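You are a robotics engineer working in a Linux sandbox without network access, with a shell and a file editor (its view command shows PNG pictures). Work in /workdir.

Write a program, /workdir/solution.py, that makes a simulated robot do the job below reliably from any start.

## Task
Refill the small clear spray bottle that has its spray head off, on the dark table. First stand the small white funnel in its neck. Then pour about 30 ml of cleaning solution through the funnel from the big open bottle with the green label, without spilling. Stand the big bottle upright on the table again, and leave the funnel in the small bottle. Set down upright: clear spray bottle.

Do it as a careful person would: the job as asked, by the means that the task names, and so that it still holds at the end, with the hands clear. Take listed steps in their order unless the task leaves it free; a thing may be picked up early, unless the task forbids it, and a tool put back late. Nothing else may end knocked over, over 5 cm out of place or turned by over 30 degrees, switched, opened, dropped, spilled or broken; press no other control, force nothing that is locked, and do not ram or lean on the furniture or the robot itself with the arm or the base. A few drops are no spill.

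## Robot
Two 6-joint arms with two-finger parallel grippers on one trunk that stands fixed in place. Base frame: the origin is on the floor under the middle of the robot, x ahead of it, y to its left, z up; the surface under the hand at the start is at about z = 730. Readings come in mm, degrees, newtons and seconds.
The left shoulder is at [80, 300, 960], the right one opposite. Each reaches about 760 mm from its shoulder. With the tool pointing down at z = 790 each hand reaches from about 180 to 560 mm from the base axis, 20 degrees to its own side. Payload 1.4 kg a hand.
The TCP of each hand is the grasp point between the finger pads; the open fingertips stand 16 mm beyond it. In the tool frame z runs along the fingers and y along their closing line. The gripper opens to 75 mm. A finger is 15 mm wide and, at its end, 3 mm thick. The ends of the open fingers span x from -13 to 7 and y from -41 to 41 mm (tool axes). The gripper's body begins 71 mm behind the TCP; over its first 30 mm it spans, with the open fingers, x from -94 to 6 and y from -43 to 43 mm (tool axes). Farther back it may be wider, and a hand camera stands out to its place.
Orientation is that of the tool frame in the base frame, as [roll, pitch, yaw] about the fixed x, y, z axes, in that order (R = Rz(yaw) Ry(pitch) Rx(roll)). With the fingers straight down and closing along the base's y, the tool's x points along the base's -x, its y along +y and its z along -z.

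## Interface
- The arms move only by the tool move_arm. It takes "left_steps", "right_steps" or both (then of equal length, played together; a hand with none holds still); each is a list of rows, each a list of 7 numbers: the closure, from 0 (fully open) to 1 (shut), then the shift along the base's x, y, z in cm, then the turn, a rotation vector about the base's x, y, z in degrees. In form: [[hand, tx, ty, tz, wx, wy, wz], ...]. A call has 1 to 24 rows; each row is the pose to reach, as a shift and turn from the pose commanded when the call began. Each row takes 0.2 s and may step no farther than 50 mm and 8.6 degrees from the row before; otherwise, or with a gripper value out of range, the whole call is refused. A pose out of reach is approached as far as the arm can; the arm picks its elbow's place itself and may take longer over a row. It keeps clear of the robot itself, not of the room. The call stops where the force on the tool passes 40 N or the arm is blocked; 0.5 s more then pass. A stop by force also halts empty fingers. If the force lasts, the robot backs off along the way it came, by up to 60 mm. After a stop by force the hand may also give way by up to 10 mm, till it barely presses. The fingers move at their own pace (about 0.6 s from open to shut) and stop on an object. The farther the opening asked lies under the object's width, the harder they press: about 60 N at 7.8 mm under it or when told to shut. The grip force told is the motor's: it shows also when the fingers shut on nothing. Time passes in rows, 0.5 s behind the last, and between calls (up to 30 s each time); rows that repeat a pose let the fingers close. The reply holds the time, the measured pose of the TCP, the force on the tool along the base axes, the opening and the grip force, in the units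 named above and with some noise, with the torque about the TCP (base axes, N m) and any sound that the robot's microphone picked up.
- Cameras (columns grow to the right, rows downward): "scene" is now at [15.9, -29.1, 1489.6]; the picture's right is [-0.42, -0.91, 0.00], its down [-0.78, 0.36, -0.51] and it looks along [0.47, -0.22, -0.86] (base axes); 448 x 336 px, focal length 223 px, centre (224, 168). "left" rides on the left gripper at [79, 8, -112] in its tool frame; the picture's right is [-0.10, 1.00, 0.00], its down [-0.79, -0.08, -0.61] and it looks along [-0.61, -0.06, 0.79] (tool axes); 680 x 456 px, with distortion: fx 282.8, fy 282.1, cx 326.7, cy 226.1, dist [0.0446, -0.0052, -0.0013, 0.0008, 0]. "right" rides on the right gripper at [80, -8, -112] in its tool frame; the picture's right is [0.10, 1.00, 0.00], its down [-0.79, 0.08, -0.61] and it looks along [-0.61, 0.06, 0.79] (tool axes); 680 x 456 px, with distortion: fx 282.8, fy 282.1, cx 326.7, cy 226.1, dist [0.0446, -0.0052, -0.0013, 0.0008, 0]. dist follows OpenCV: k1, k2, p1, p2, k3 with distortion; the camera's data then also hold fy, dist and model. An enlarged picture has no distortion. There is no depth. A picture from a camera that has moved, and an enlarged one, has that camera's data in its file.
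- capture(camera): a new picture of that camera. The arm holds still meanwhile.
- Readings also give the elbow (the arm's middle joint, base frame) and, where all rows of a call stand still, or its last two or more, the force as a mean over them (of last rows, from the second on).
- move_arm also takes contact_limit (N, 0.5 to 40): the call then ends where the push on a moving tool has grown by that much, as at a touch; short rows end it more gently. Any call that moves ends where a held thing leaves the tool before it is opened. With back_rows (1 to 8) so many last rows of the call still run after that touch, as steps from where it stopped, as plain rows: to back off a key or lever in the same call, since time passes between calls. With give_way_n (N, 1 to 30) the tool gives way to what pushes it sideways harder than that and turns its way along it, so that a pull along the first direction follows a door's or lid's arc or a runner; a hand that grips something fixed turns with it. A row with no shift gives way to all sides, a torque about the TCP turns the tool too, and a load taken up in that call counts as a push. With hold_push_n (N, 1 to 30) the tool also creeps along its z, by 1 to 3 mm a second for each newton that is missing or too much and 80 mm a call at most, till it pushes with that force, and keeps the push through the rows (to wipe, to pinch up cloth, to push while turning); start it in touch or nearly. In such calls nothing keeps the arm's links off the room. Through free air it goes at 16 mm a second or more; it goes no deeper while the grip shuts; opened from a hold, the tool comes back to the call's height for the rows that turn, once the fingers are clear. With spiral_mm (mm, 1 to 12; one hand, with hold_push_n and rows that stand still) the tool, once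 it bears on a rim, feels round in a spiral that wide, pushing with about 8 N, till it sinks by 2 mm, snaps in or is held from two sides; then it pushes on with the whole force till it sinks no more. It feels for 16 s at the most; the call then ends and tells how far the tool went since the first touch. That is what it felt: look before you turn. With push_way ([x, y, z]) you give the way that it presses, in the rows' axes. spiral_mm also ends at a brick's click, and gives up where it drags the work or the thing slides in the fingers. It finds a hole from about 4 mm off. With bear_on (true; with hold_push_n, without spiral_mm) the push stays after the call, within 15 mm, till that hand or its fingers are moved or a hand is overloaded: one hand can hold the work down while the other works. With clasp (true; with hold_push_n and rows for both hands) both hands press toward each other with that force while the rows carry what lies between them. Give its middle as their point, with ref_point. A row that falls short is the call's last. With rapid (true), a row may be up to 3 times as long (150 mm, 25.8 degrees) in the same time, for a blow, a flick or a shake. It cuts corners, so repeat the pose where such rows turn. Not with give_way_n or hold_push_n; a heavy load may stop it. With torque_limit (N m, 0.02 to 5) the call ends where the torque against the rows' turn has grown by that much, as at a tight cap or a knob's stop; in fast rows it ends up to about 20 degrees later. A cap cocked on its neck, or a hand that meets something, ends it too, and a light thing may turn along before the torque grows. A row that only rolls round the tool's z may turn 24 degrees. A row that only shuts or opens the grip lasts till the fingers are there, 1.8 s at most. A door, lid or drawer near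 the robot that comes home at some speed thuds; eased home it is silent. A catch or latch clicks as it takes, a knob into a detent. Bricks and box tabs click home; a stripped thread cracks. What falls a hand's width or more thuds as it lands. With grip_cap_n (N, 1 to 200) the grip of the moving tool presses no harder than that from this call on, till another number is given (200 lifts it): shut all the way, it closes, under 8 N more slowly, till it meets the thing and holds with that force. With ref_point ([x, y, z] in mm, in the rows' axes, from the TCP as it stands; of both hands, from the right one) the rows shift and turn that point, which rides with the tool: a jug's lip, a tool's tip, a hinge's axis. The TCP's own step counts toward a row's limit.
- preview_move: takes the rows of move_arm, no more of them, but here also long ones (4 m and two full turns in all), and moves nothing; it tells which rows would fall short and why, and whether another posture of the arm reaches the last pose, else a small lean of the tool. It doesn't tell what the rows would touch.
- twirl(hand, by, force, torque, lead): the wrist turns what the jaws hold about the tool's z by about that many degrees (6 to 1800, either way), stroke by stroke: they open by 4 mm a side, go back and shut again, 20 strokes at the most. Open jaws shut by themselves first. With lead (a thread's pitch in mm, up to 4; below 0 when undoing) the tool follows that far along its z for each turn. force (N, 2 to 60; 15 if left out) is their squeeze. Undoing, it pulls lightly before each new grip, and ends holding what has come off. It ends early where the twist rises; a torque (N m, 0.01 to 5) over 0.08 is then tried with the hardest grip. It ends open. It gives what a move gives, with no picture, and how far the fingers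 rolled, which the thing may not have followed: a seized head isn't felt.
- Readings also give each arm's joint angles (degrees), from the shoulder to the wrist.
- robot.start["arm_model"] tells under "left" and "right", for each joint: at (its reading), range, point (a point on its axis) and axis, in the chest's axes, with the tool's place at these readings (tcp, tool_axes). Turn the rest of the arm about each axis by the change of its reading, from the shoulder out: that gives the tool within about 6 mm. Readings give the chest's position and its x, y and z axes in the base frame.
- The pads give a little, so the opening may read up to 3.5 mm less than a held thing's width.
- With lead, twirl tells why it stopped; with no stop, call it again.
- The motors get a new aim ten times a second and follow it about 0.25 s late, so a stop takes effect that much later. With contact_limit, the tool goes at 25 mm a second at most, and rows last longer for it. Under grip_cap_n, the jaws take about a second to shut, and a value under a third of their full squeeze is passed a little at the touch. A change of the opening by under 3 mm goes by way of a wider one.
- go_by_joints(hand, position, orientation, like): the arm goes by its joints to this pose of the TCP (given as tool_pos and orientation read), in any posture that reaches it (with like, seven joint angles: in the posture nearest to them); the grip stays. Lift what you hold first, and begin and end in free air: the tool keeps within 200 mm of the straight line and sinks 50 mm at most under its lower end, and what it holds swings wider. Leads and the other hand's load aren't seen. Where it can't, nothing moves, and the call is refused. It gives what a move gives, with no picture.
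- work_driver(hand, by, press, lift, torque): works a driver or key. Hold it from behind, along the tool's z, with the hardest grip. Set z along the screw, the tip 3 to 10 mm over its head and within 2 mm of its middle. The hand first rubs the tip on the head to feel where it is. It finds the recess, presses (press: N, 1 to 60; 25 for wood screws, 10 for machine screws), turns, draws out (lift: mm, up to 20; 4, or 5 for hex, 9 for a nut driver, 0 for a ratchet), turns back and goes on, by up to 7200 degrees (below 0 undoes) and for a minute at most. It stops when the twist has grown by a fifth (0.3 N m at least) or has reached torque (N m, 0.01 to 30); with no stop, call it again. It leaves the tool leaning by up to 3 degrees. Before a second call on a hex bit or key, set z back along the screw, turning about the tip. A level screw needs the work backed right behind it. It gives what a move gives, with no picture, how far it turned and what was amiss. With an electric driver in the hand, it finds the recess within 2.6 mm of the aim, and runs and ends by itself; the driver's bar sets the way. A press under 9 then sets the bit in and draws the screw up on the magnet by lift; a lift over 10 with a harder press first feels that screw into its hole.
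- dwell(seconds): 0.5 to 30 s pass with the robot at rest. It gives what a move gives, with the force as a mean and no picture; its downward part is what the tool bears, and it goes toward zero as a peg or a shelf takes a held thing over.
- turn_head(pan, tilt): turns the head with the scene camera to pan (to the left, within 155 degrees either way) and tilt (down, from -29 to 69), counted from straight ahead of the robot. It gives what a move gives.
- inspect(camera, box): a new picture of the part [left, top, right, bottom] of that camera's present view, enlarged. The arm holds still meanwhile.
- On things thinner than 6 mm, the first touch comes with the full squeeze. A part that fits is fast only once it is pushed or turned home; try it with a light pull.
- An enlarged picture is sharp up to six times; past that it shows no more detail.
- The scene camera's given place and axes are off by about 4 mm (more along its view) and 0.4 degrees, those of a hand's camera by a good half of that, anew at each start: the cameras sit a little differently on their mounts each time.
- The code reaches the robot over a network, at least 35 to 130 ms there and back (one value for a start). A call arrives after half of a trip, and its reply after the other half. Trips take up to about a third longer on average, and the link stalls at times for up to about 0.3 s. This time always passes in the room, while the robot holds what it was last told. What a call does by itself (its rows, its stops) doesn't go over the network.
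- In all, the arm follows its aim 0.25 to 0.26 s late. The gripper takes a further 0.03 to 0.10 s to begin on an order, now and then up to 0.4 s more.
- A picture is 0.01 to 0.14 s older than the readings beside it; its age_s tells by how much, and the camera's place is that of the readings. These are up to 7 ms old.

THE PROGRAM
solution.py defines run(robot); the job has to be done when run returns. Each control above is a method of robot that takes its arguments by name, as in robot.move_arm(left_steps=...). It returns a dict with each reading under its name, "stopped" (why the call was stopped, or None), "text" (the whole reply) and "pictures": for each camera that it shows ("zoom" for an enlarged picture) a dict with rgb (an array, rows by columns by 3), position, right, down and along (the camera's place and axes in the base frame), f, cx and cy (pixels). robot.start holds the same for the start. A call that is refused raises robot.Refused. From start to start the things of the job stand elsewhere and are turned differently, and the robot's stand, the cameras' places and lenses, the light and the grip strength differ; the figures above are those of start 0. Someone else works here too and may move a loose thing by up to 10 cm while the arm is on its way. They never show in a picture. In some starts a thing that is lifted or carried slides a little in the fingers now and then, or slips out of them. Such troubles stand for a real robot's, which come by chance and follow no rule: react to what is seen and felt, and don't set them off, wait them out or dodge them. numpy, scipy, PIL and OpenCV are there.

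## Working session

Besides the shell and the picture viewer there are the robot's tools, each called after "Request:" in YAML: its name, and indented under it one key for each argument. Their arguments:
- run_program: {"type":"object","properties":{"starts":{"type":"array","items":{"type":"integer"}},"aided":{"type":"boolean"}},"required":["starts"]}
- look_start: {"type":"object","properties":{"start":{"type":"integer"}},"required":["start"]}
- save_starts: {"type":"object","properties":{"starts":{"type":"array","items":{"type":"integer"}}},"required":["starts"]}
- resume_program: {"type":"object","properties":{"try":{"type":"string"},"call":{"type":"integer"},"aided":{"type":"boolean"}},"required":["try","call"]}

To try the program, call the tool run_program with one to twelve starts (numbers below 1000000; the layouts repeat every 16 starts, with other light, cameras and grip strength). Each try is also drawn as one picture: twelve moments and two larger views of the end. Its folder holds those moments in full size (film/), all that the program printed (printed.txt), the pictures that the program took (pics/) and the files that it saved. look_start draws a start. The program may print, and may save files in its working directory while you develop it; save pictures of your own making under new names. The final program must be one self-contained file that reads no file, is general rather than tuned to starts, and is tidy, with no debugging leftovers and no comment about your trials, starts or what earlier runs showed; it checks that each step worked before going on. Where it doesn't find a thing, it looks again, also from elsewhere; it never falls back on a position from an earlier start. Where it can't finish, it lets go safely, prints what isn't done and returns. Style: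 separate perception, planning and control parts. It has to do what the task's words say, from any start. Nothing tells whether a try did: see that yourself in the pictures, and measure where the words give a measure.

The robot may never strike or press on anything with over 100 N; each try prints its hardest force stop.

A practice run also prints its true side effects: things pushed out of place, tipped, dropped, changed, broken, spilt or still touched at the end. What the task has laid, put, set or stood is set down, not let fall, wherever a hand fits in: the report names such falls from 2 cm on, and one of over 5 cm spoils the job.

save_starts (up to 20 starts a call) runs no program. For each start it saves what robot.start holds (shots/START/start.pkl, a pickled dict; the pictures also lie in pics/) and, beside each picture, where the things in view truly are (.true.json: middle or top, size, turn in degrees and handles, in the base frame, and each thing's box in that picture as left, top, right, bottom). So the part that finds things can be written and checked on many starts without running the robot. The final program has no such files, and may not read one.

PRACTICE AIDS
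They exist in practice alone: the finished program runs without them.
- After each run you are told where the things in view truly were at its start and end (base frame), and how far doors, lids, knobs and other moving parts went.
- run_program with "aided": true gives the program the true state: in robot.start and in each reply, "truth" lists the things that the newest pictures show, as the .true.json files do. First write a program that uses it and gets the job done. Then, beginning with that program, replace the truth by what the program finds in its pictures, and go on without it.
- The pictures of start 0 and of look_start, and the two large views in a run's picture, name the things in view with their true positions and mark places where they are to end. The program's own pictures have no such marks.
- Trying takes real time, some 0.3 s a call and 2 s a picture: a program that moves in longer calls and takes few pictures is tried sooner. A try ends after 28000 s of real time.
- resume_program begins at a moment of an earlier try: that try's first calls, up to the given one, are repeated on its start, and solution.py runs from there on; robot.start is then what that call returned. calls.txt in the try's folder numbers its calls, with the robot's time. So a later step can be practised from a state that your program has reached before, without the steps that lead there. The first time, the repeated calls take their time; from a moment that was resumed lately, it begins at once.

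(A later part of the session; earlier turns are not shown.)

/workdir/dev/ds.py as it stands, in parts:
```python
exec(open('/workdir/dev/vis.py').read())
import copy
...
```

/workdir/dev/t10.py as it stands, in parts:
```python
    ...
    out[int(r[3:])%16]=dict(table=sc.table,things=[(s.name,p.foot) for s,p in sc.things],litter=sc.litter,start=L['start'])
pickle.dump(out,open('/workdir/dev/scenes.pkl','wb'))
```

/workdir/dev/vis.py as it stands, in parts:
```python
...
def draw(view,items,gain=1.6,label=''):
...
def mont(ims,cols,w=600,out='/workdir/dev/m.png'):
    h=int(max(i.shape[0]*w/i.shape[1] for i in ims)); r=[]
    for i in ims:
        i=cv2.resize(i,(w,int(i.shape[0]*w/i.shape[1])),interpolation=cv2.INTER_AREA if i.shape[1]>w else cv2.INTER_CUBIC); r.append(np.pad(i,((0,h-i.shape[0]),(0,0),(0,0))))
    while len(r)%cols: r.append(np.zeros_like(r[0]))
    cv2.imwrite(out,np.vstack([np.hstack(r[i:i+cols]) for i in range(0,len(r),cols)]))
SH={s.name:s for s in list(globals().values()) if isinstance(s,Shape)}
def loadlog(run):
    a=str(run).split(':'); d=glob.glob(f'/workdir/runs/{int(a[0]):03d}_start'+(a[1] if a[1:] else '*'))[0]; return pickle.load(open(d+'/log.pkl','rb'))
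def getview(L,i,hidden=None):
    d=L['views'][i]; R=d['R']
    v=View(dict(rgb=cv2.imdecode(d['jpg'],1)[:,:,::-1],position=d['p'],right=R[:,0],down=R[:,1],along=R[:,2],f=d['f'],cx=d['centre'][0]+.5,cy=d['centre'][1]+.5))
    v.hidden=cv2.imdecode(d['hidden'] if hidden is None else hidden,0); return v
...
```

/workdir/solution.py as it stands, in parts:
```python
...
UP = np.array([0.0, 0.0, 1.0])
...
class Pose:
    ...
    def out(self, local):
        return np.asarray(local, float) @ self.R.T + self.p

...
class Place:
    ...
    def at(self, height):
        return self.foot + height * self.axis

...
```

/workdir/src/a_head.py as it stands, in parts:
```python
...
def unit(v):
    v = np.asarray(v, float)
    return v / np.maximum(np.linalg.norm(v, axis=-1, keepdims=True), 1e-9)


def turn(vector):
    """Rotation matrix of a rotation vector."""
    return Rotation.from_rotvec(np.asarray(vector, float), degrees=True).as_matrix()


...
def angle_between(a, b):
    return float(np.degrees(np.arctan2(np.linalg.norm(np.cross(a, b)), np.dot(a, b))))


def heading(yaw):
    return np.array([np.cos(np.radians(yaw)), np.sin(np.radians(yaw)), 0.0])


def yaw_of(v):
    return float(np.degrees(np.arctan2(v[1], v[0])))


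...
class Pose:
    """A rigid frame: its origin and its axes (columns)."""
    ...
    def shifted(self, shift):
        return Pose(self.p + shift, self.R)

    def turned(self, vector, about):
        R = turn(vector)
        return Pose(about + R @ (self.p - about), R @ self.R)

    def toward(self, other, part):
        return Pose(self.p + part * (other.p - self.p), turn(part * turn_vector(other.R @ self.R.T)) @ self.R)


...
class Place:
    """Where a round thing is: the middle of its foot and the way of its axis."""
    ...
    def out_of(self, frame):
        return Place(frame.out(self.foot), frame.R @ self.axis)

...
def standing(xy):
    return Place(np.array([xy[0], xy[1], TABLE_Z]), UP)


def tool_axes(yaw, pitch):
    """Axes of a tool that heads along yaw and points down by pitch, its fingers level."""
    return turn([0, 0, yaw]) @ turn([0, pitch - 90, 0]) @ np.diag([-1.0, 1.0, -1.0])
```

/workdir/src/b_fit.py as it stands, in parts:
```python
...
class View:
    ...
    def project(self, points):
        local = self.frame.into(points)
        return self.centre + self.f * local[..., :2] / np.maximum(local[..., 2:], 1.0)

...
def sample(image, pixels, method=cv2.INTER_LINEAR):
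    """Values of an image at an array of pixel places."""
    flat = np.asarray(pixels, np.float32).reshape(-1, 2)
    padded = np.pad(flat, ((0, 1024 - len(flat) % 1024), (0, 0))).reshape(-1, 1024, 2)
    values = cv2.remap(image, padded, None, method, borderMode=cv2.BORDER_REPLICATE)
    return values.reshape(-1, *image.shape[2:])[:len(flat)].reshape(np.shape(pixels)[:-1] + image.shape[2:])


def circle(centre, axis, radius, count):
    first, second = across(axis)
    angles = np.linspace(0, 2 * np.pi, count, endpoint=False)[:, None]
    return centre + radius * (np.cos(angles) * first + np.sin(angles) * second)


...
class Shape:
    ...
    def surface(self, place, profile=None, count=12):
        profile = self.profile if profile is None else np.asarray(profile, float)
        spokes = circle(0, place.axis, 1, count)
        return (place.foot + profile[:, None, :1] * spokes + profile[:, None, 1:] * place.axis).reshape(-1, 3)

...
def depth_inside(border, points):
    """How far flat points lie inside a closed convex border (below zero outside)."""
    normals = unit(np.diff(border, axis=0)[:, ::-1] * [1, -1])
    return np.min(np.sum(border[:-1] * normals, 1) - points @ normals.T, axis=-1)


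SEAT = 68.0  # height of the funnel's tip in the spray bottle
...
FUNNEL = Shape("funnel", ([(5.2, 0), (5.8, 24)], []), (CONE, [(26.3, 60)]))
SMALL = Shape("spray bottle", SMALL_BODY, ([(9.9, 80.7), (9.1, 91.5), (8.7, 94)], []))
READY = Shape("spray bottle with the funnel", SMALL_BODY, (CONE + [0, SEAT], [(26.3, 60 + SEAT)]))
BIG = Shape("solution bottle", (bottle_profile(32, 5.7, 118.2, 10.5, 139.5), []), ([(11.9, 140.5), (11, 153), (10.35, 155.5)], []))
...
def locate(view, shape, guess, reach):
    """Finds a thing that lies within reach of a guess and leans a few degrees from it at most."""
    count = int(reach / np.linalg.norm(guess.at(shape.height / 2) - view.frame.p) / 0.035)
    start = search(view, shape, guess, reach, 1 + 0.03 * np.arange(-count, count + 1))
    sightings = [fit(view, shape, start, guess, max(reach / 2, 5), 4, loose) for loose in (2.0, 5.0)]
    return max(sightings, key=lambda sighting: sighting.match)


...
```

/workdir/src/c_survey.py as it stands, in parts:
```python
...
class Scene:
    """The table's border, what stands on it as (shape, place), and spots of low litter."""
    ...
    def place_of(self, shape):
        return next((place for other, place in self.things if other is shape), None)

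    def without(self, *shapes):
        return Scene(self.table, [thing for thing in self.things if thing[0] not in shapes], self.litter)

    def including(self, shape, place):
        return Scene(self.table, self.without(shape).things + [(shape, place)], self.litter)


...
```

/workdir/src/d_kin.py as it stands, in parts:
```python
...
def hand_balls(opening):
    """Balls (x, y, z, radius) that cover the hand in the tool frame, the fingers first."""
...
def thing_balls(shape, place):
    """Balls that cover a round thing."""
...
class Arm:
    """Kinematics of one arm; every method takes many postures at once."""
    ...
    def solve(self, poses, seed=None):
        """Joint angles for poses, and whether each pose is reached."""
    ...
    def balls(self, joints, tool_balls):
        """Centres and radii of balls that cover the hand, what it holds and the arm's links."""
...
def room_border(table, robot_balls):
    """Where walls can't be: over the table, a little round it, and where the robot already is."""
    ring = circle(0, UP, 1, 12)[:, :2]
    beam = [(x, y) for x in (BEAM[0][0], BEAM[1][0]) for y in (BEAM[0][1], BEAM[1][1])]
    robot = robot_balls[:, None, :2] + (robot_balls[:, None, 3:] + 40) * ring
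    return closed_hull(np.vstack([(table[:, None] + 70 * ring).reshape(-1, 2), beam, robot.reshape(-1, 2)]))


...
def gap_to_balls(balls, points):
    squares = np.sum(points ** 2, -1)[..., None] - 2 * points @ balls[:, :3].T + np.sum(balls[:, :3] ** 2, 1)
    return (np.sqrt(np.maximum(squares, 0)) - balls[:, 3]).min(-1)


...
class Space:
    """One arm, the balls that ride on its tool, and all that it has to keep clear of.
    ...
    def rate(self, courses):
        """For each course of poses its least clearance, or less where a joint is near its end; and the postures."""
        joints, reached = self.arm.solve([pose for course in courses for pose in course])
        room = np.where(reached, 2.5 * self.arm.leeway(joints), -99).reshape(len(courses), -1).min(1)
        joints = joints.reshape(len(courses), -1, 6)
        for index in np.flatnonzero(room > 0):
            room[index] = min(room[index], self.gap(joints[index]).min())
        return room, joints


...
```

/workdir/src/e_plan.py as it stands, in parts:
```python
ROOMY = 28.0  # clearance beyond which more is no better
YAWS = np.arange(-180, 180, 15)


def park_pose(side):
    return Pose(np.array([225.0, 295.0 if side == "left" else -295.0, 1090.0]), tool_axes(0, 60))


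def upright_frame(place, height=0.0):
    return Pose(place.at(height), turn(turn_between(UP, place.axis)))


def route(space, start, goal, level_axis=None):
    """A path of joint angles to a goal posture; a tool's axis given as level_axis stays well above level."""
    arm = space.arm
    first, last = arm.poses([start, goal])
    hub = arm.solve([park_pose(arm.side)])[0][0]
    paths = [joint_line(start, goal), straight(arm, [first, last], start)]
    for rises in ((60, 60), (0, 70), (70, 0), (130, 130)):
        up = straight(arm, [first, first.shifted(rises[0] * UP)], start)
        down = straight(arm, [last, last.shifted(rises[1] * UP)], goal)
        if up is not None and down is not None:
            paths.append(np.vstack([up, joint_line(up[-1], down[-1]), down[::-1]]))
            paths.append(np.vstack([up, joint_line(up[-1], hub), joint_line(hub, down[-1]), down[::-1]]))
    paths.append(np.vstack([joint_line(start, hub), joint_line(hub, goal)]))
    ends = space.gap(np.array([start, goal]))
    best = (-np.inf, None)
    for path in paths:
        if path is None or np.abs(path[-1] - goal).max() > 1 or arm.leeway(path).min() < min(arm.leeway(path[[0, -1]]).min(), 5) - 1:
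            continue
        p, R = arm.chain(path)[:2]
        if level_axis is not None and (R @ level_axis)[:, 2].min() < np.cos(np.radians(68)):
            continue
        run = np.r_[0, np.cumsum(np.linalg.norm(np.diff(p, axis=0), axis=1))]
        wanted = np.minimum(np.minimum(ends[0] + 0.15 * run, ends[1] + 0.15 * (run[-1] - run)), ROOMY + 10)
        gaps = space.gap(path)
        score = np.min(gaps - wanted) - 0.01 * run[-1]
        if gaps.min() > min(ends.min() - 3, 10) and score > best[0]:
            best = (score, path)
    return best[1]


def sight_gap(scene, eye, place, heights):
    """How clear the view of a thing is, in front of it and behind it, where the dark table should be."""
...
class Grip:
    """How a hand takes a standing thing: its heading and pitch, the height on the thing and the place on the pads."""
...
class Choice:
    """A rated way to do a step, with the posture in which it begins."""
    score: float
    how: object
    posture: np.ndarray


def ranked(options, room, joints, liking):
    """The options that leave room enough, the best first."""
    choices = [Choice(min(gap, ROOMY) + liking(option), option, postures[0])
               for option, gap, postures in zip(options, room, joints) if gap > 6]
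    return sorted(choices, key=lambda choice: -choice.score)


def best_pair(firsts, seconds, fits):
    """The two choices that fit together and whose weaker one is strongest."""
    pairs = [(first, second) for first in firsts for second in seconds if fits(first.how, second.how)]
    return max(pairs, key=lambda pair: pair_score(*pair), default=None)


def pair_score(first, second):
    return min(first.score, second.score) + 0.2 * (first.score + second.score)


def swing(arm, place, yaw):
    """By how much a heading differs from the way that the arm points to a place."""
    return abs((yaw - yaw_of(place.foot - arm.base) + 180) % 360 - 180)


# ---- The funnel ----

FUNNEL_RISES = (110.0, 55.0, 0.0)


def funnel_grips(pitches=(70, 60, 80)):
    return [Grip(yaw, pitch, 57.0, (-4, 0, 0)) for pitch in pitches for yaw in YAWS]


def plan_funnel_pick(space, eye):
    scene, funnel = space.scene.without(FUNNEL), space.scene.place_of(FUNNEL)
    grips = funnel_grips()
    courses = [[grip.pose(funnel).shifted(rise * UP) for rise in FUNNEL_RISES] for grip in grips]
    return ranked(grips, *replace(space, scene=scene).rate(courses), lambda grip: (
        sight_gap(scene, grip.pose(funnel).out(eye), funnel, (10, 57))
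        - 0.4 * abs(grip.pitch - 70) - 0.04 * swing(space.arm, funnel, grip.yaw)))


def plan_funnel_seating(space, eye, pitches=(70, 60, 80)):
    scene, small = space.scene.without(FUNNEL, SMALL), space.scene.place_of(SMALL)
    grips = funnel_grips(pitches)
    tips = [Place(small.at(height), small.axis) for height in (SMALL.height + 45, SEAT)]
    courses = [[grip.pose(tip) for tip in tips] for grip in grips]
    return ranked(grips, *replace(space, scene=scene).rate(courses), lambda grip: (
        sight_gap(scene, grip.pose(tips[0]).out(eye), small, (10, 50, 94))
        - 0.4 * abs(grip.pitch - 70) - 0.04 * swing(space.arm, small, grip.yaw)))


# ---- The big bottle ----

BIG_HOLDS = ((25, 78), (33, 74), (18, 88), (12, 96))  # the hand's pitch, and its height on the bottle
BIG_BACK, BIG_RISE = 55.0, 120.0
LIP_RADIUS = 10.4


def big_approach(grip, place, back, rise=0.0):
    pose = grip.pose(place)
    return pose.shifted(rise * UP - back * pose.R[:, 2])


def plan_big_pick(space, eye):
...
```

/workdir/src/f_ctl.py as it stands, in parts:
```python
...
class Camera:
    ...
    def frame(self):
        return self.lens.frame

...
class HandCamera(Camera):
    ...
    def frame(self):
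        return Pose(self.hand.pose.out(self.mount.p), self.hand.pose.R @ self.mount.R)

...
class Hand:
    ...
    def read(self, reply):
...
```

View /workdir/dev/m.png

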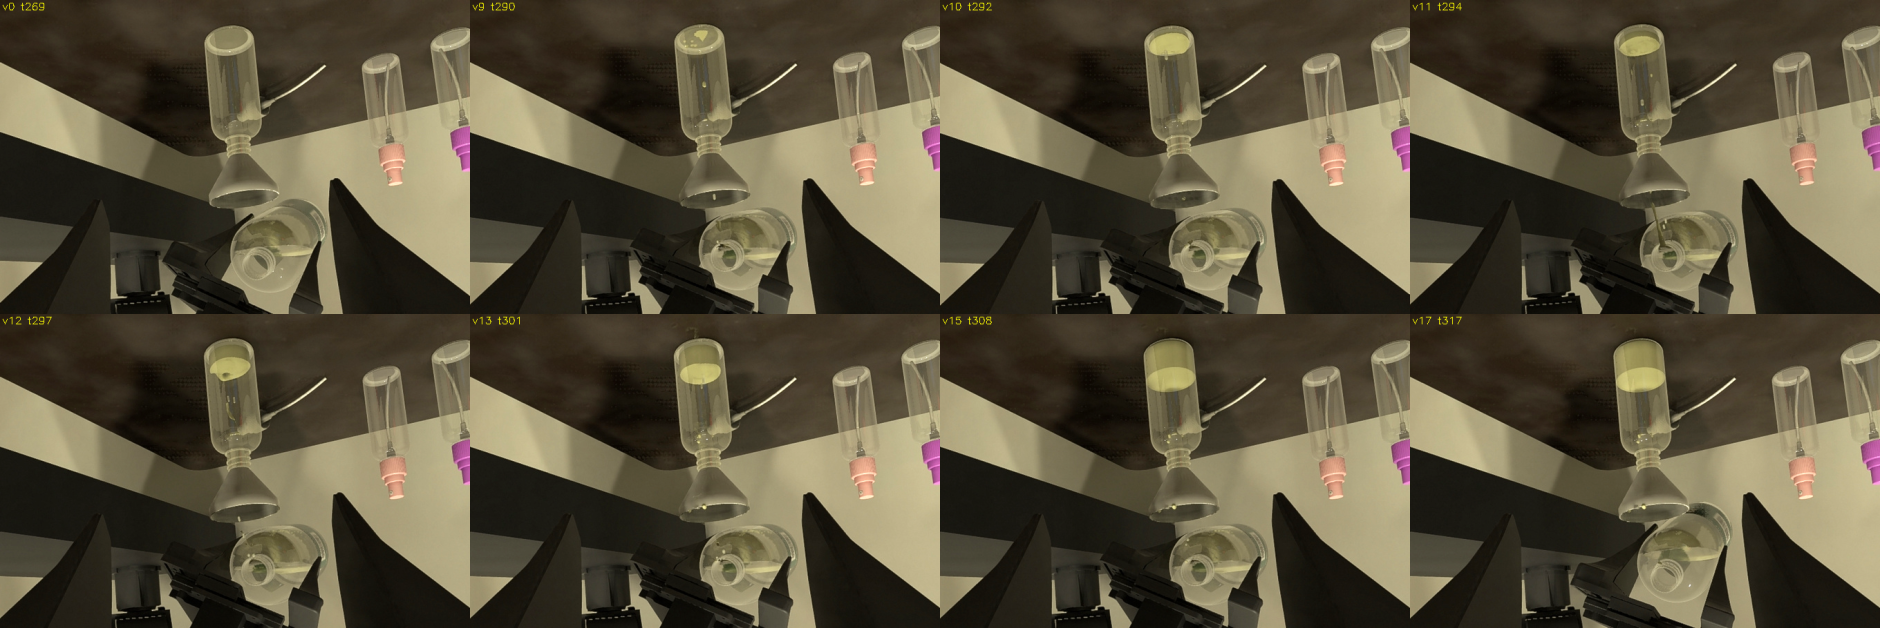

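```bash
cd /workdir && python3 - <<'E'
import re
p='src/e_plan.py'; s=open(p).read()
a=s.index('# ---- The funnel ----')
s=s[:a]+'''# ---- The funnel ----

FUNNEL_RISES = (110.0, 55.0, 0.0)
SEATING_PITCHES = (70, 60, 80, 50)


def funnel_grips(pitches):
    return [Grip(yaw, pitch, 57.0 if pitch < 90 else 61.0, (-4, 0, 0)) for pitch in pitches for yaw in YAWS]


def plan_funnel_pick(space, eye, pitches=SEATING_PITCHES):
    scene, funnel = space.scene.without(FUNNEL), space.scene.place_of(FUNNEL)
    grips = funnel_grips(pitches)
    courses = [[grip.pose(funnel).shifted(rise * UP) for rise in FUNNEL_RISES] for grip in grips]
    return ranked(grips, *replace(space, scene=scene).rate(courses), lambda grip: (
        sight_gap(scene, grip.pose(funnel).out(eye), funnel, (10, 57))
        - 0.25 * abs(grip.pitch - 68) - 0.04 * swing(space.arm, funnel, grip.yaw)))


def plan_funnel_seating(space, eye, pitches=SEATING_PITCHES):
    scene, small = space.scene.without(FUNNEL, SMALL), space.scene.place_of(SMALL)
    grips = funnel_grips(pitches)
    tips = [Place(small.at(height), small.axis) for height in (SMALL.height + 45, SEAT)]
    courses = [[grip.pose(tip) for tip in tips] for grip in grips]
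    return ranked(grips, *replace(space, scene=scene).rate(courses), lambda grip: (
        sight_gap(scene, grip.pose(tips[0]).out(eye), small, (10, 50, 94))
        - 0.25 * abs(grip.pitch - 68) - 0.04 * swing(space.arm, small, grip.yaw)))


def plan_seating(spaces, eyes):
    """(side, pick, seating) to bring the funnel straight to the spray bottle, or None."""
    plans = [(side, pick, seating) for side, space in spaces.items()
             for picks, seatings in [(plan_funnel_pick(space, eyes[side]), plan_funnel_seating(space, eyes[side]))]
             for pick in picks[:40] for seating in seatings[:40] if pick.how.pitch == seating.how.pitch]
    return max(plans, key=lambda plan: pair_score(*plan[1:]), default=None)


def plan_funnel_shift(spaces, eyes):
    """(side, pick, shift) to bring a funnel that is hard to get at to a better spot first, or None."""
    picks = [(side, pick) for side, space in spaces.items()
             for pick in plan_funnel_pick(space, eyes[side], range(50, 120, 10))[:3]]
    for side, pick in sorted(picks, key=lambda pair: -pair[1].score):
        scene, funnel = spaces[side].scene.without(FUNNEL), spaces[side].scene.place_of(FUNNEL)
        space = replace(spaces[side], scene=scene, held=thing_balls(FUNNEL, pick.how.held()))
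        shifts = [distance * heading(yaw) for distance in (70, 120) for yaw in YAWS[::2]]
        shifts = [shift for shift in shifts if depth_inside(scene.table, (funnel.foot + shift)[:2]) > 60]
        courses = [[pick.how.pose(funnel).shifted(part * shift + 12 * UP) for part in (0.3, 0.6, 1)] for shift in shifts]
        way = unit(scene.place_of(SMALL).foot - funnel.foot)
        for choice in ranked(shifts, *space.rate(courses), lambda shift: 6 * unit(shift) @ way - 0.05 * np.linalg.norm(shift))[:4]:
            then = scene.including(FUNNEL, standing(funnel.foot + choice.how))
            if plan_seating({name: replace(other, scene=then) for name, other in spaces.items()}, eyes):
                return side, pick, choice.how
    return None


# ---- The big bottle ----

BIG_HOLDS = ((25, 78), (33, 74), (18, 88), (25, 100), (33, 100))  # the hand's pitch, and its height on the bottle
BIG_APPROACH = ((70.0, 110.0), (55.0, 50.0), (55.0, 0.0), (25.0, 0.0), (0.0, 0.0))  # back along the fingers, and up
BIG_LIFT = ((0.0, 25.0), (15.0, 70.0), (55.0, 120.0))
LIP_RADIUS = 10.4


def big_approach(grip, place, back, rise):
    pose = grip.pose(place)
    return pose.shifted(rise * UP - back * pose.R[:, 2])


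def plan_big_pick(space):
    scene, big = space.scene.without(BIG), space.scene.place_of(BIG)
    grips = [Grip(yaw, pitch, height, (-3, 0, 0)) for pitch, height in BIG_HOLDS for yaw in np.arange(-180, 180, 5)]
    grips = [grip for grip in grips if swing(space.arm, big, grip.yaw) < 90]
    courses = [[big_approach(grip, big, *step) for step in BIG_APPROACH + BIG_LIFT] for grip in grips]
    return ranked(grips, *replace(space, scene=scene).rate(courses), lambda grip: (
        -0.3 * abs(grip.pitch - 27) - 0.3 * max(grip.height - 80, 0) - 0.05 * swing(space.arm, big, grip.yaw)))


@dataclass
class Pour:
    """The way that the bottle tips, and by how much that differs from the heading of the hand on it."""
    yaw: float
    skew: float

    TILTS = (55, 65, 74, 80, 88)
    HEIGHTS = (80, 54, 36, 28, 22)  # of the lip over the funnel's rim
    SHORT = (20, 13, 10, 9, 9)  # of the lip before the funnel's middle

    def pose(self, held, rim, tilt, shift=(0, 0, 0)):
        """The tool's pose for a tilt; rim is the funnel's upright frame, shift is (onward, left, up)."""
        ahead = unit(UP - held.axis[2] * held.axis)
        side = turn(self.skew * held.axis) @ ahead
        in_tool = np.c_[side, np.cross(held.axis, side), held.axis]
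        way = rim.R @ turn(self.yaw * UP)
        R = way @ turn([0, tilt, 0]) @ in_tool.T
        lip = np.array([-np.interp(tilt, self.TILTS, self.SHORT), 0, np.interp(tilt, self.TILTS, self.HEIGHTS)])
        return Pose(rim.p + way @ (lip + shift) - R @ (held.at(BIG.height) + LIP_RADIUS * side), R)

    def peek(self, held, rim):
        """A pose near the pour from which the hand's camera sees past the bottle to the funnel."""
        return self.pose(held, rim, 64, (45, 1.3 * self.skew - 118 * np.sign(self.skew), 28))

    def entry(self, held, rim):
        """The poses from the peek on to a tilt at which nothing runs out yet."""
        return [self.pose(held, rim, 64, (0, 0, 25)), self.pose(held, rim, 70)]

    def course(self, held, rim):
        return [self.peek(held, rim)] + self.entry(held, rim) + [self.pose(held, rim, tilt) for tilt in (78, 87)]


def plan_pours(space, eye, held):
    ready = space.scene.place_of(READY)
    rim = upright_frame(ready, READY.height)
    pours = [Pour(yaw, skew) for skew in (-45, -30, -15, 15, 30, 45) for yaw in YAWS]
    return ranked(pours, *space.rate([pour.course(held, rim) for pour in pours]), lambda pour: (
        0.5 * sight_gap(space.scene.without(READY), pour.peek(held, rim).out(eye), ready, (10, 60)) - 0.1 * abs(abs(pour.skew) - 30)))


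def plan_lookout(space, eye, load):
    """Poses from which the free hand's camera sees the liquid rise; load holds the big bottle's balls."""
    scene, ready = space.scene, space.scene.place_of(READY)
    middle = ready.at(40)
    views = [(yaw, dip, distance, over) for yaw in YAWS for dip in (20, 28, 36) for distance in (270, 340, 420, 520) for over in (24, 42)]
    eyes = np.array([middle - distance * tool_axes(yaw, dip)[:, 2] for yaw, dip, distance, _ in views])
    lines = np.linspace(eyes[:, None], [ready.at(height) for height in (5, 40, 75)], 24)
    free = gap_to_balls(np.vstack([load, space.other_arm]), lines).min((0, 2)) - 22
    near = np.linalg.norm(eyes - space.arm.base, axis=1) < 720
    options = []
    for (yaw, dip, distance, over), point, gap in zip(*(np.array(column)[near & (free > 0)] for column in (views, eyes, free))):
        R = tool_axes(yaw, dip + over)
        liking = 0.5 * min(gap, 12) - 0.02 * distance - 0.4 * dip - 0.1 * over
        options.append((Pose(point - R @ eye, R), liking, point))
    choices = ranked(options, *space.rate([[option[0]] for option in options]),
                     lambda option: option[1] + 15 + sight_gap(scene.without(READY), option[2], ready, (10, 50)))
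    return [choice for choice in choices if space.gap(choice.posture[None])[0] > 18]


def carrying(space, held):
    return replace(space, scene=space.scene.without(BIG), hand=hand_balls(2 * BIG.radius), held=thing_balls(BIG, held), target=READY)


def plan_filling(spaces, eyes):
    """(side, pick, pour, the other hand's lookout) with a clear way between them, or None."""
    plans = []
    for side, space in spaces.items():
        picks = {(pick.how.pitch, pick.how.height): pick for pick in plan_big_pick(space)[::-1]}
        for pick in picks.values():
            held = pick.how.held()
            plans += [(side, pick, pour) for pour in plan_pours(carrying(space, held), eyes[side], held)[:4]]
    for side, pick, pour in sorted(plans, key=lambda plan: -pair_score(*plan[1:]))[:10]:
        space, held, watcher = spaces[side], pick.how.held(), spaces[OTHER[side]]
        course = pour.how.course(held, upright_frame(space.scene.place_of(READY), READY.height))
        load = np.vstack([thing_balls(BIG, held.out_of(pose)) for pose in course[2:]])
        pouring = space.arm.body(space.arm.solve(course, pour.posture)[0], space.hand)
        for lookout in plan_lookout(replace(watcher, other_arm=np.vstack([pouring, load])), eyes[OTHER[side]], load)[:9:2]:
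            watched = replace(space, other_arm=watcher.arm.body(lookout.posture, watcher.hand))
            if route(watched, park_posture(space.arm), pick.posture) is not None and route(
                    replace(carrying(watched, held), target=None), pick.last_posture, pour.posture, held.axis) is not None:
                return side, pick, pour, lookout
    return None
'''
s=s.replace('''def park_pose(side):
    return Pose(np.array([225.0, 295.0 if side == "left" else -295.0, 1090.0]), tool_axes(0, 60))
''','''OTHER = {"left": "right", "right": "left"}


def park_posture(arm, pitch=60):
    """The hand high and drawn back, out of the head's view of the table."""
    pose = Pose(np.array([225.0, 295.0 if arm.side == "left" else -295.0, 1090.0]), tool_axes(0, 60))
    return arm.solve([pose.turned([0, pitch - 60, 0], pose.out([-44, 0, -165]))])[0][0]
''').replace("YAWS = np.arange(-180, 180, 15)\n\n\nOTHER","YAWS = np.arange(-180, 180, 15)\nOTHER")
s=s.replace("hub = arm.solve([park_pose(arm.side)])[0][0]","hub = park_posture(arm)")
s=s.replace('''    """A rated way to do a step, with the posture in which it begins."""
    score: float
    how: object
    posture: np.ndarray
''','''    """A rated way to do a step, with the postures in which it begins and ends."""
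    score: float
    how: object
    posture: np.ndarray
    last_posture: np.ndarray
''').replace("option, postures[0])","option, postures[0], postures[-1])")
a=s.index('def best_pair'); b=s.index('def pair_score'); s=s[:a]+s[b:]
open(p,'w').write(s)
p='src/d_kin.py'; s=open(p).read()
s=s.replace('''and the postures."""
        joints, reached''','''and the postures."""
        if not courses:
            return [], []
        joints, reached''')
open(p,'w').write(s)
E
cat > dev/t12.py <<'E'
exec(open('/workdir/dev/vis.py').read())
SC=pickle.load(open('/workdir/dev/scenes.pkl','rb')); EYE={'left':np.array([79,8,-112.]),'right':np.array([80,-8,-112.])}
def setup(n):
    d=SC[n]; sc=Scene(d['table'],[(SH[a],Place(b,UP)) for a,b in d['things']],d['litter'])
    arms={s:Arm(d['start'],s) for s in EYE}; park={s:park_posture(arms[s]) for s in EYE}
    body={s:arms[s].body(park[s],hand_balls(75)) for s in EYE}; room=room_border(sc.table,np.vstack(list(body.values())))
    return sc,{s:Space(arms[s],sc,room,body[OTHER[s]],hand_balls(75)) for s in EYE},park
def g(c):
    h=c.how
    return '%.0f(y%.0f %s)'%(c.score,h.yaw,'k%d'%h.skew if hasattr(h,'skew') else 'p%d h%d'%(h.pitch,h.height))
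def report(sc,sp):
    t0=time.time(); p=plan_seating(sp,EYE)
    if p: o='%s %s %s'%(p[0],g(p[1]),g(p[2]))
    else:
        p=plan_funnel_shift(sp,EYE); o='SHIFT %s %s %s'%(p[0],g(p[1]),p[2]) if p else 'NONE'
    t1=time.time(); sc2=sc.without(FUNNEL,SMALL).including(READY,sc.place_of(SMALL))
    p=plan_filling({s:replace(sp[s],scene=sc2) for s in EYE},EYE)
    if p:
        e=p[3].how[2]-sc2.place_of(READY).at(40); o+=' | %s %s %s L%.0f az%.0f el%.0f d%.0f'%(p[0],g(p[1]),g(p[2]),p[3].score,yaw_of(e),90-angle_between(e,UP),np.linalg.norm(e))
    else: o+=' | NONE'
    return o+' %.0fs %.0fs'%(t1-t0,time.time()-t1)
if __name__=='__main__':
  for n in [int(a) for a in sys.argv[1:]] or sorted(SC):
    sc,sp,park=setup(n); print(n,report(sc,sp),flush=True)
E
(OMP_NUM_THREADS=1 python3 dev/t12.py 0 1 2 3 4 5 6 7 > /tmp/a.txt 2>&1 &  OMP_NUM_THREADS=1 python3 dev/t12.py 8 9 10 11 12 14 15 > /tmp/b.txt 2>&1; wait); cat /tmp/a.txt /tmp/b.txt
cat > dev/t11.py <<'E'
exec(open('/workdir/dev/vis.py').read())
rim=upright_frame(standing((0,0)),128); ring=circle(rim.p,UP,26.3,72)
prof=np.array([(np.interp(h,BIG.profile[:,1],BIG.profile[:,0]),h) for h in np.arange(2,156,1.)])
for pitch,H in BIG_HOLDS:
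  held=Grip(0,pitch,H,(-3,0,0)).held()
  for skew in (15,30,45):
    P=Pour(0,skew); hb=hand_balls(63)
    def gaps(p): return cKDTree(BIG.surface(held.out_of(p),prof,48)).query(ring)[0].min(), (cKDTree(ring).query(p.out(hb[:,:3]))[0]-hb[:,3]).min()
    e=[P.peek(held,rim)]+P.entry(held,rim)
    print(pitch,H,skew,'in',np.min([gaps(a.toward(b,k)) for a,b in zip(e,e[1:]) for k in np.linspace(0,1,8)],0).round(),[np.round(gaps(P.pose(held,rim,t))).tolist() for t in (70,74,77,80,83,86)])
E
python3 dev/t11.py
```

```text
0 right 27(y30 p70 h57) 27(y45 p70 h57) | left 21(y-35 p25 h78) 26(y-105 k-15) L31 az-90 el20 d270 1s 6s
1 right 24(y105 p70 h57) 27(y15 p70 h57) | right 19(y25 p33 h100) 19(y45 k15) L30 az105 el20 d340 1s 5s
2 right 27(y60 p70 h57) 27(y30 p70 h57) | right 21(y0 p25 h78) 26(y-60 k-15) L28 az75 el20 d420 1s 4s
3 left 27(y-15 p70 h57) 25(y15 p70 h57) | left 21(y5 p25 h78) 19(y0 k30) L29 az-120 el20 d340 1s 4s
4 right 27(y45 p70 h57) 27(y0 p70 h57) | right 21(y5 p25 h78) 26(y-45 k-15) L23 az90 el20 d420 1s 3s
5 right 25(y15 p80 h57) 15(y75 p80 h57) | right 20(y20 p25 h78) 19(y15 k30) L19 az135 el28 d520 1s 5s
6 right 24(y60 p80 h57) 24(y0 p80 h57) | right 20(y10 p33 h100) 17(y90 k15) L27 az90 el28 d420 1s 5s
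7 right 27(y75 p70 h57) 27(y30 p70 h57) | right 20(y25 p25 h100) 26(y-60 k-15) L32 az75 el20 d340 1s 5s
8 right 27(y75 p70 h57) 27(y30 p70 h57) | right 21(y10 p25 h78) 26(y-60 k-15) L29 az90 el20 d420 1s 5s
9 SHIFT right 4(y15 p110 h61) [ 60.62 -35.     0.  ] | right 21(y5 p25 h78) 26(y-90 k-15) L29 az135 el20 d340 2s 5s
10 right 26(y30 p60 h57) 26(y0 p60 h57) | right 15(y25 p25 h100) 18(y-45 k-30) L24 az90 el20 d340 1s 4s
11 right 23(y30 p50 h57) 23(y30 p50 h57) | right 0(y-20 p25 h100) 6(y-60 k-45) L30 az90 el20 d420 0s 3s
12 left 27(y-15 p70 h57) 27(y-30 p70 h57) | left 21(y0 p25 h78) 19(y15 k30) L30 az-120 el20 d420 1s 5s
14 right 25(y75 p70 h57) 27(y15 p70 h57) | right 20(y-20 p25 h78) 20(y-30 k-15) L26 az90 el20 d420 1s 5s
15 right 27(y15 p70 h57) 27(y-15 p70 h57) | right 20(y-25 p25 h78) 26(y-105 k-15) L21 az120 el20 d520 1s 6s
25 78 15 in [16. 45.] [[16.0, 45.0], [11.0, 40.0], [9.0, 37.0], [7.0, 34.0], [8.0, 32.0], [7.0, 29.0]]
25 78 30 in [16. 35.] [[16.0, 35.0], [11.0, 30.0], [9.0, 27.0], [7.0, 23.0], [8.0, 21.0], [7.0, 19.0]]
25 78 45 in [16. 24.] [[16.0, 24.0], [11.0, 19.0], [9.0, 15.0], [7.0, 12.0], [8.0, 10.0], [7.0, 8.0]]
33 74 15 in [16. 37.] [[16.0, 37.0], [11.0, 30.0], [9.0, 26.0], [7.0, 23.0], [8.0, 21.0], [7.0, 19.0]]
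33 74 30 in [16. 27.] [[16.0, 27.0], [11.0, 19.0], [9.0, 15.0], [7.0, 12.0], [8.0, 10.0], [7.0, 8.0]]
33 74 45 in [16. 16.] [[16.0, 16.0], [11.0, 8.0], [9.0, 4.0], [7.0, 1.0], [8.0, -1.0], [7.0, -3.0]]
18 88 15 in [16. 46.] [[16.0, 46.0], [11.0, 42.0], [9.0, 40.0], [7.0, 39.0], [8.0, 38.0], [7.0, 37.0]]
18 88 30 in [16. 37.] [[16.0, 37.0], [11.0, 33.0], [9.0, 32.0], [7.0, 30.0], [8.0, 28.0], [7.0, 27.0]]
18 88 45 in [16. 28.] [[16.0, 28.0], [11.0, 24.0], [9.0, 22.0], [7.0, 19.0], [8.0, 19.0], [7.0, 18.0]]
25 100 15 in [16. 39.] [[16.0, 39.0], [11.0, 35.0], [9.0, 33.0], [7.0, 31.0], [8.0, 30.0], [7.0, 29.0]]
25 100 30 in [16. 31.] [[16.0, 31.0], [11.0, 26.0], [9.0, 24.0], [7.0, 22.0], [8.0, 20.0], [7.0, 19.0]]
25 100 45 in [16. 22.] [[16.0, 22.0], [11.0, 16.0], [9.0, 15.0], [7.0, 11.0], [8.0, 10.0], [7.0, 8.0]]
33 100 15 in [16. 36.] [[16.0, 36.0], [11.0, 31.0], [9.0, 29.0], [7.0, 25.0], [8.0, 23.0], [7.0, 21.0]]
33 100 30 in [16. 27.] [[16.0, 27.0], [11.0, 21.0], [9.0, 18.0], [7.0, 15.0], [8.0, 13.0], [7.0, 11.0]]
33 100 45 in [16. 18.] [[16.0, 18.0], [11.0, 12.0], [9.0, 8.0], [7.0, 5.0], [8.0, 3.0], [7.0, 1.0]]
```

```bash
cd /workdir && sed -i 's/HEIGHTS = (80, 54, 36, 28, 22)/HEIGHTS = (80, 54, 38, 31, 26)/; s/SHORT = (20, 13, 10, 9, 9)/SHORT = (20, 13, 9, 7, 6)/' src/e_plan.py && python3 dev/t11.py | head -2 && cat >> src/c_survey.py <<'E'


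class Gauge:
    """Reads the level in the spray bottle: the far edge of what has turned yellow since a first view."""

    HEIGHTS = np.arange(-6, 68, 0.25)
    RADIUS = 16.3

    def __init__(self, view, place):
        away = unit(np.cross(np.cross(place.axis, place.foot - view.frame.p), place.axis))
        spokes = turn(np.arange(-39, 40, 3)[:, None] * place.axis) @ away
        self.points = place.foot + self.RADIUS * spokes + self.HEIGHTS[:, None, None] * place.axis
        self.first = self.yellow(view)

    def yellow(self, view):
        logs = np.log(sample(view.rgb, view.project(self.points)) + 8) - np.log(view.rgb[::8, ::8] + 8).mean((0, 1))
        return logs @ [0.5, 1.5, -1.4]

    def level(self, view):
        """The level in mm, or 0 where no new liquid shows."""
        change = np.median(self.yellow(view) - self.first, axis=1)
        fall = -ndimage.gaussian_filter1d(change, 4, order=1) * 10
        index = np.argmax(np.where(change > 0.08, fall, 0))
        return float(self.HEIGHTS[index]) if fall[index] > 0.14 and change[max(index - 8, 0)] > 0.18 else 0.0
E
cat > dev/t8.py <<'E'
exec(open('/workdir/dev/vis.py').read())
L=loadlog(12); v=getview(L,0); S=standing([318,-72])
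s=locate(v,READY,S,25); print(s.seen,s.match,s.place.foot,s.place.axis)
G=Gauge(v,s.place); im=np.zeros((600,900,3),'u1')
for i in range(1,18):
    w=getview(L,i); t0=time.time(); l=G.level(w); ch=np.median(G.yellow(w)-G.first,1); fall=-ndimage.gaussian_filter1d(ch,4,order=1)*10
    print(i,L['views'][i]['t'],l,'%.2f %.2f %.3fs'%(ch.max(),fall.max(),time.time()-t0))
    cv2.polylines(im,[np.c_[np.arange(len(ch))*3,450-ch*400].astype(np.int32)],False,(50+12*i,255-12*i,(i*80)%255),1)
mont([im,draw(v,[(READY,s.place,(0,0,255))])],2,800)
E
python3 dev/t8.py
```

```text
25 78 15 in [16. 46.] [[16.0, 46.0], [12.0, 41.0], [10.0, 39.0], [9.0, 36.0], [9.0, 35.0], [9.0, 33.0]]
25 78 30 in [16. 36.] [[16.0, 36.0], [12.0, 31.0], [10.0, 29.0], [9.0, 26.0], [9.0, 24.0], [9.0, 22.0]]
0.9726027397260274 0.7901431918144226 [313.24 -72.74 732.  ] [0.03 0.01 1.  ]
1 273.1 0.0 0.03 0.03 0.003s
2 275.4 0.0 0.03 0.03 0.002s
3 277.2 0.0 0.04 0.04 0.002s
4 279.6 0.0 0.03 0.02 0.002s
5 281.4 0.0 0.02 0.01 0.003s
6 283.8 0.0 0.02 0.02 0.003s
7 285.7 0.0 0.02 0.01 0.003s
8 288.1 0.0 0.04 0.02 0.003s
9 290.1 0.0 0.11 0.07 0.002s
10 292.5 4.0 0.45 0.19 0.003s
11 294.4 7.0 0.50 0.34 0.003s
12 296.8 14.75 0.71 0.46 0.003s
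13 300.6 18.75 0.70 0.39 0.003s
14 304.5 23.75 0.69 0.44 0.003s
15 308.4 25.0 0.69 0.44 0.003s
16 312.9 25.0 0.69 0.44 0.003s
17 316.7 25.0 0.68 0.44 0.003s
```

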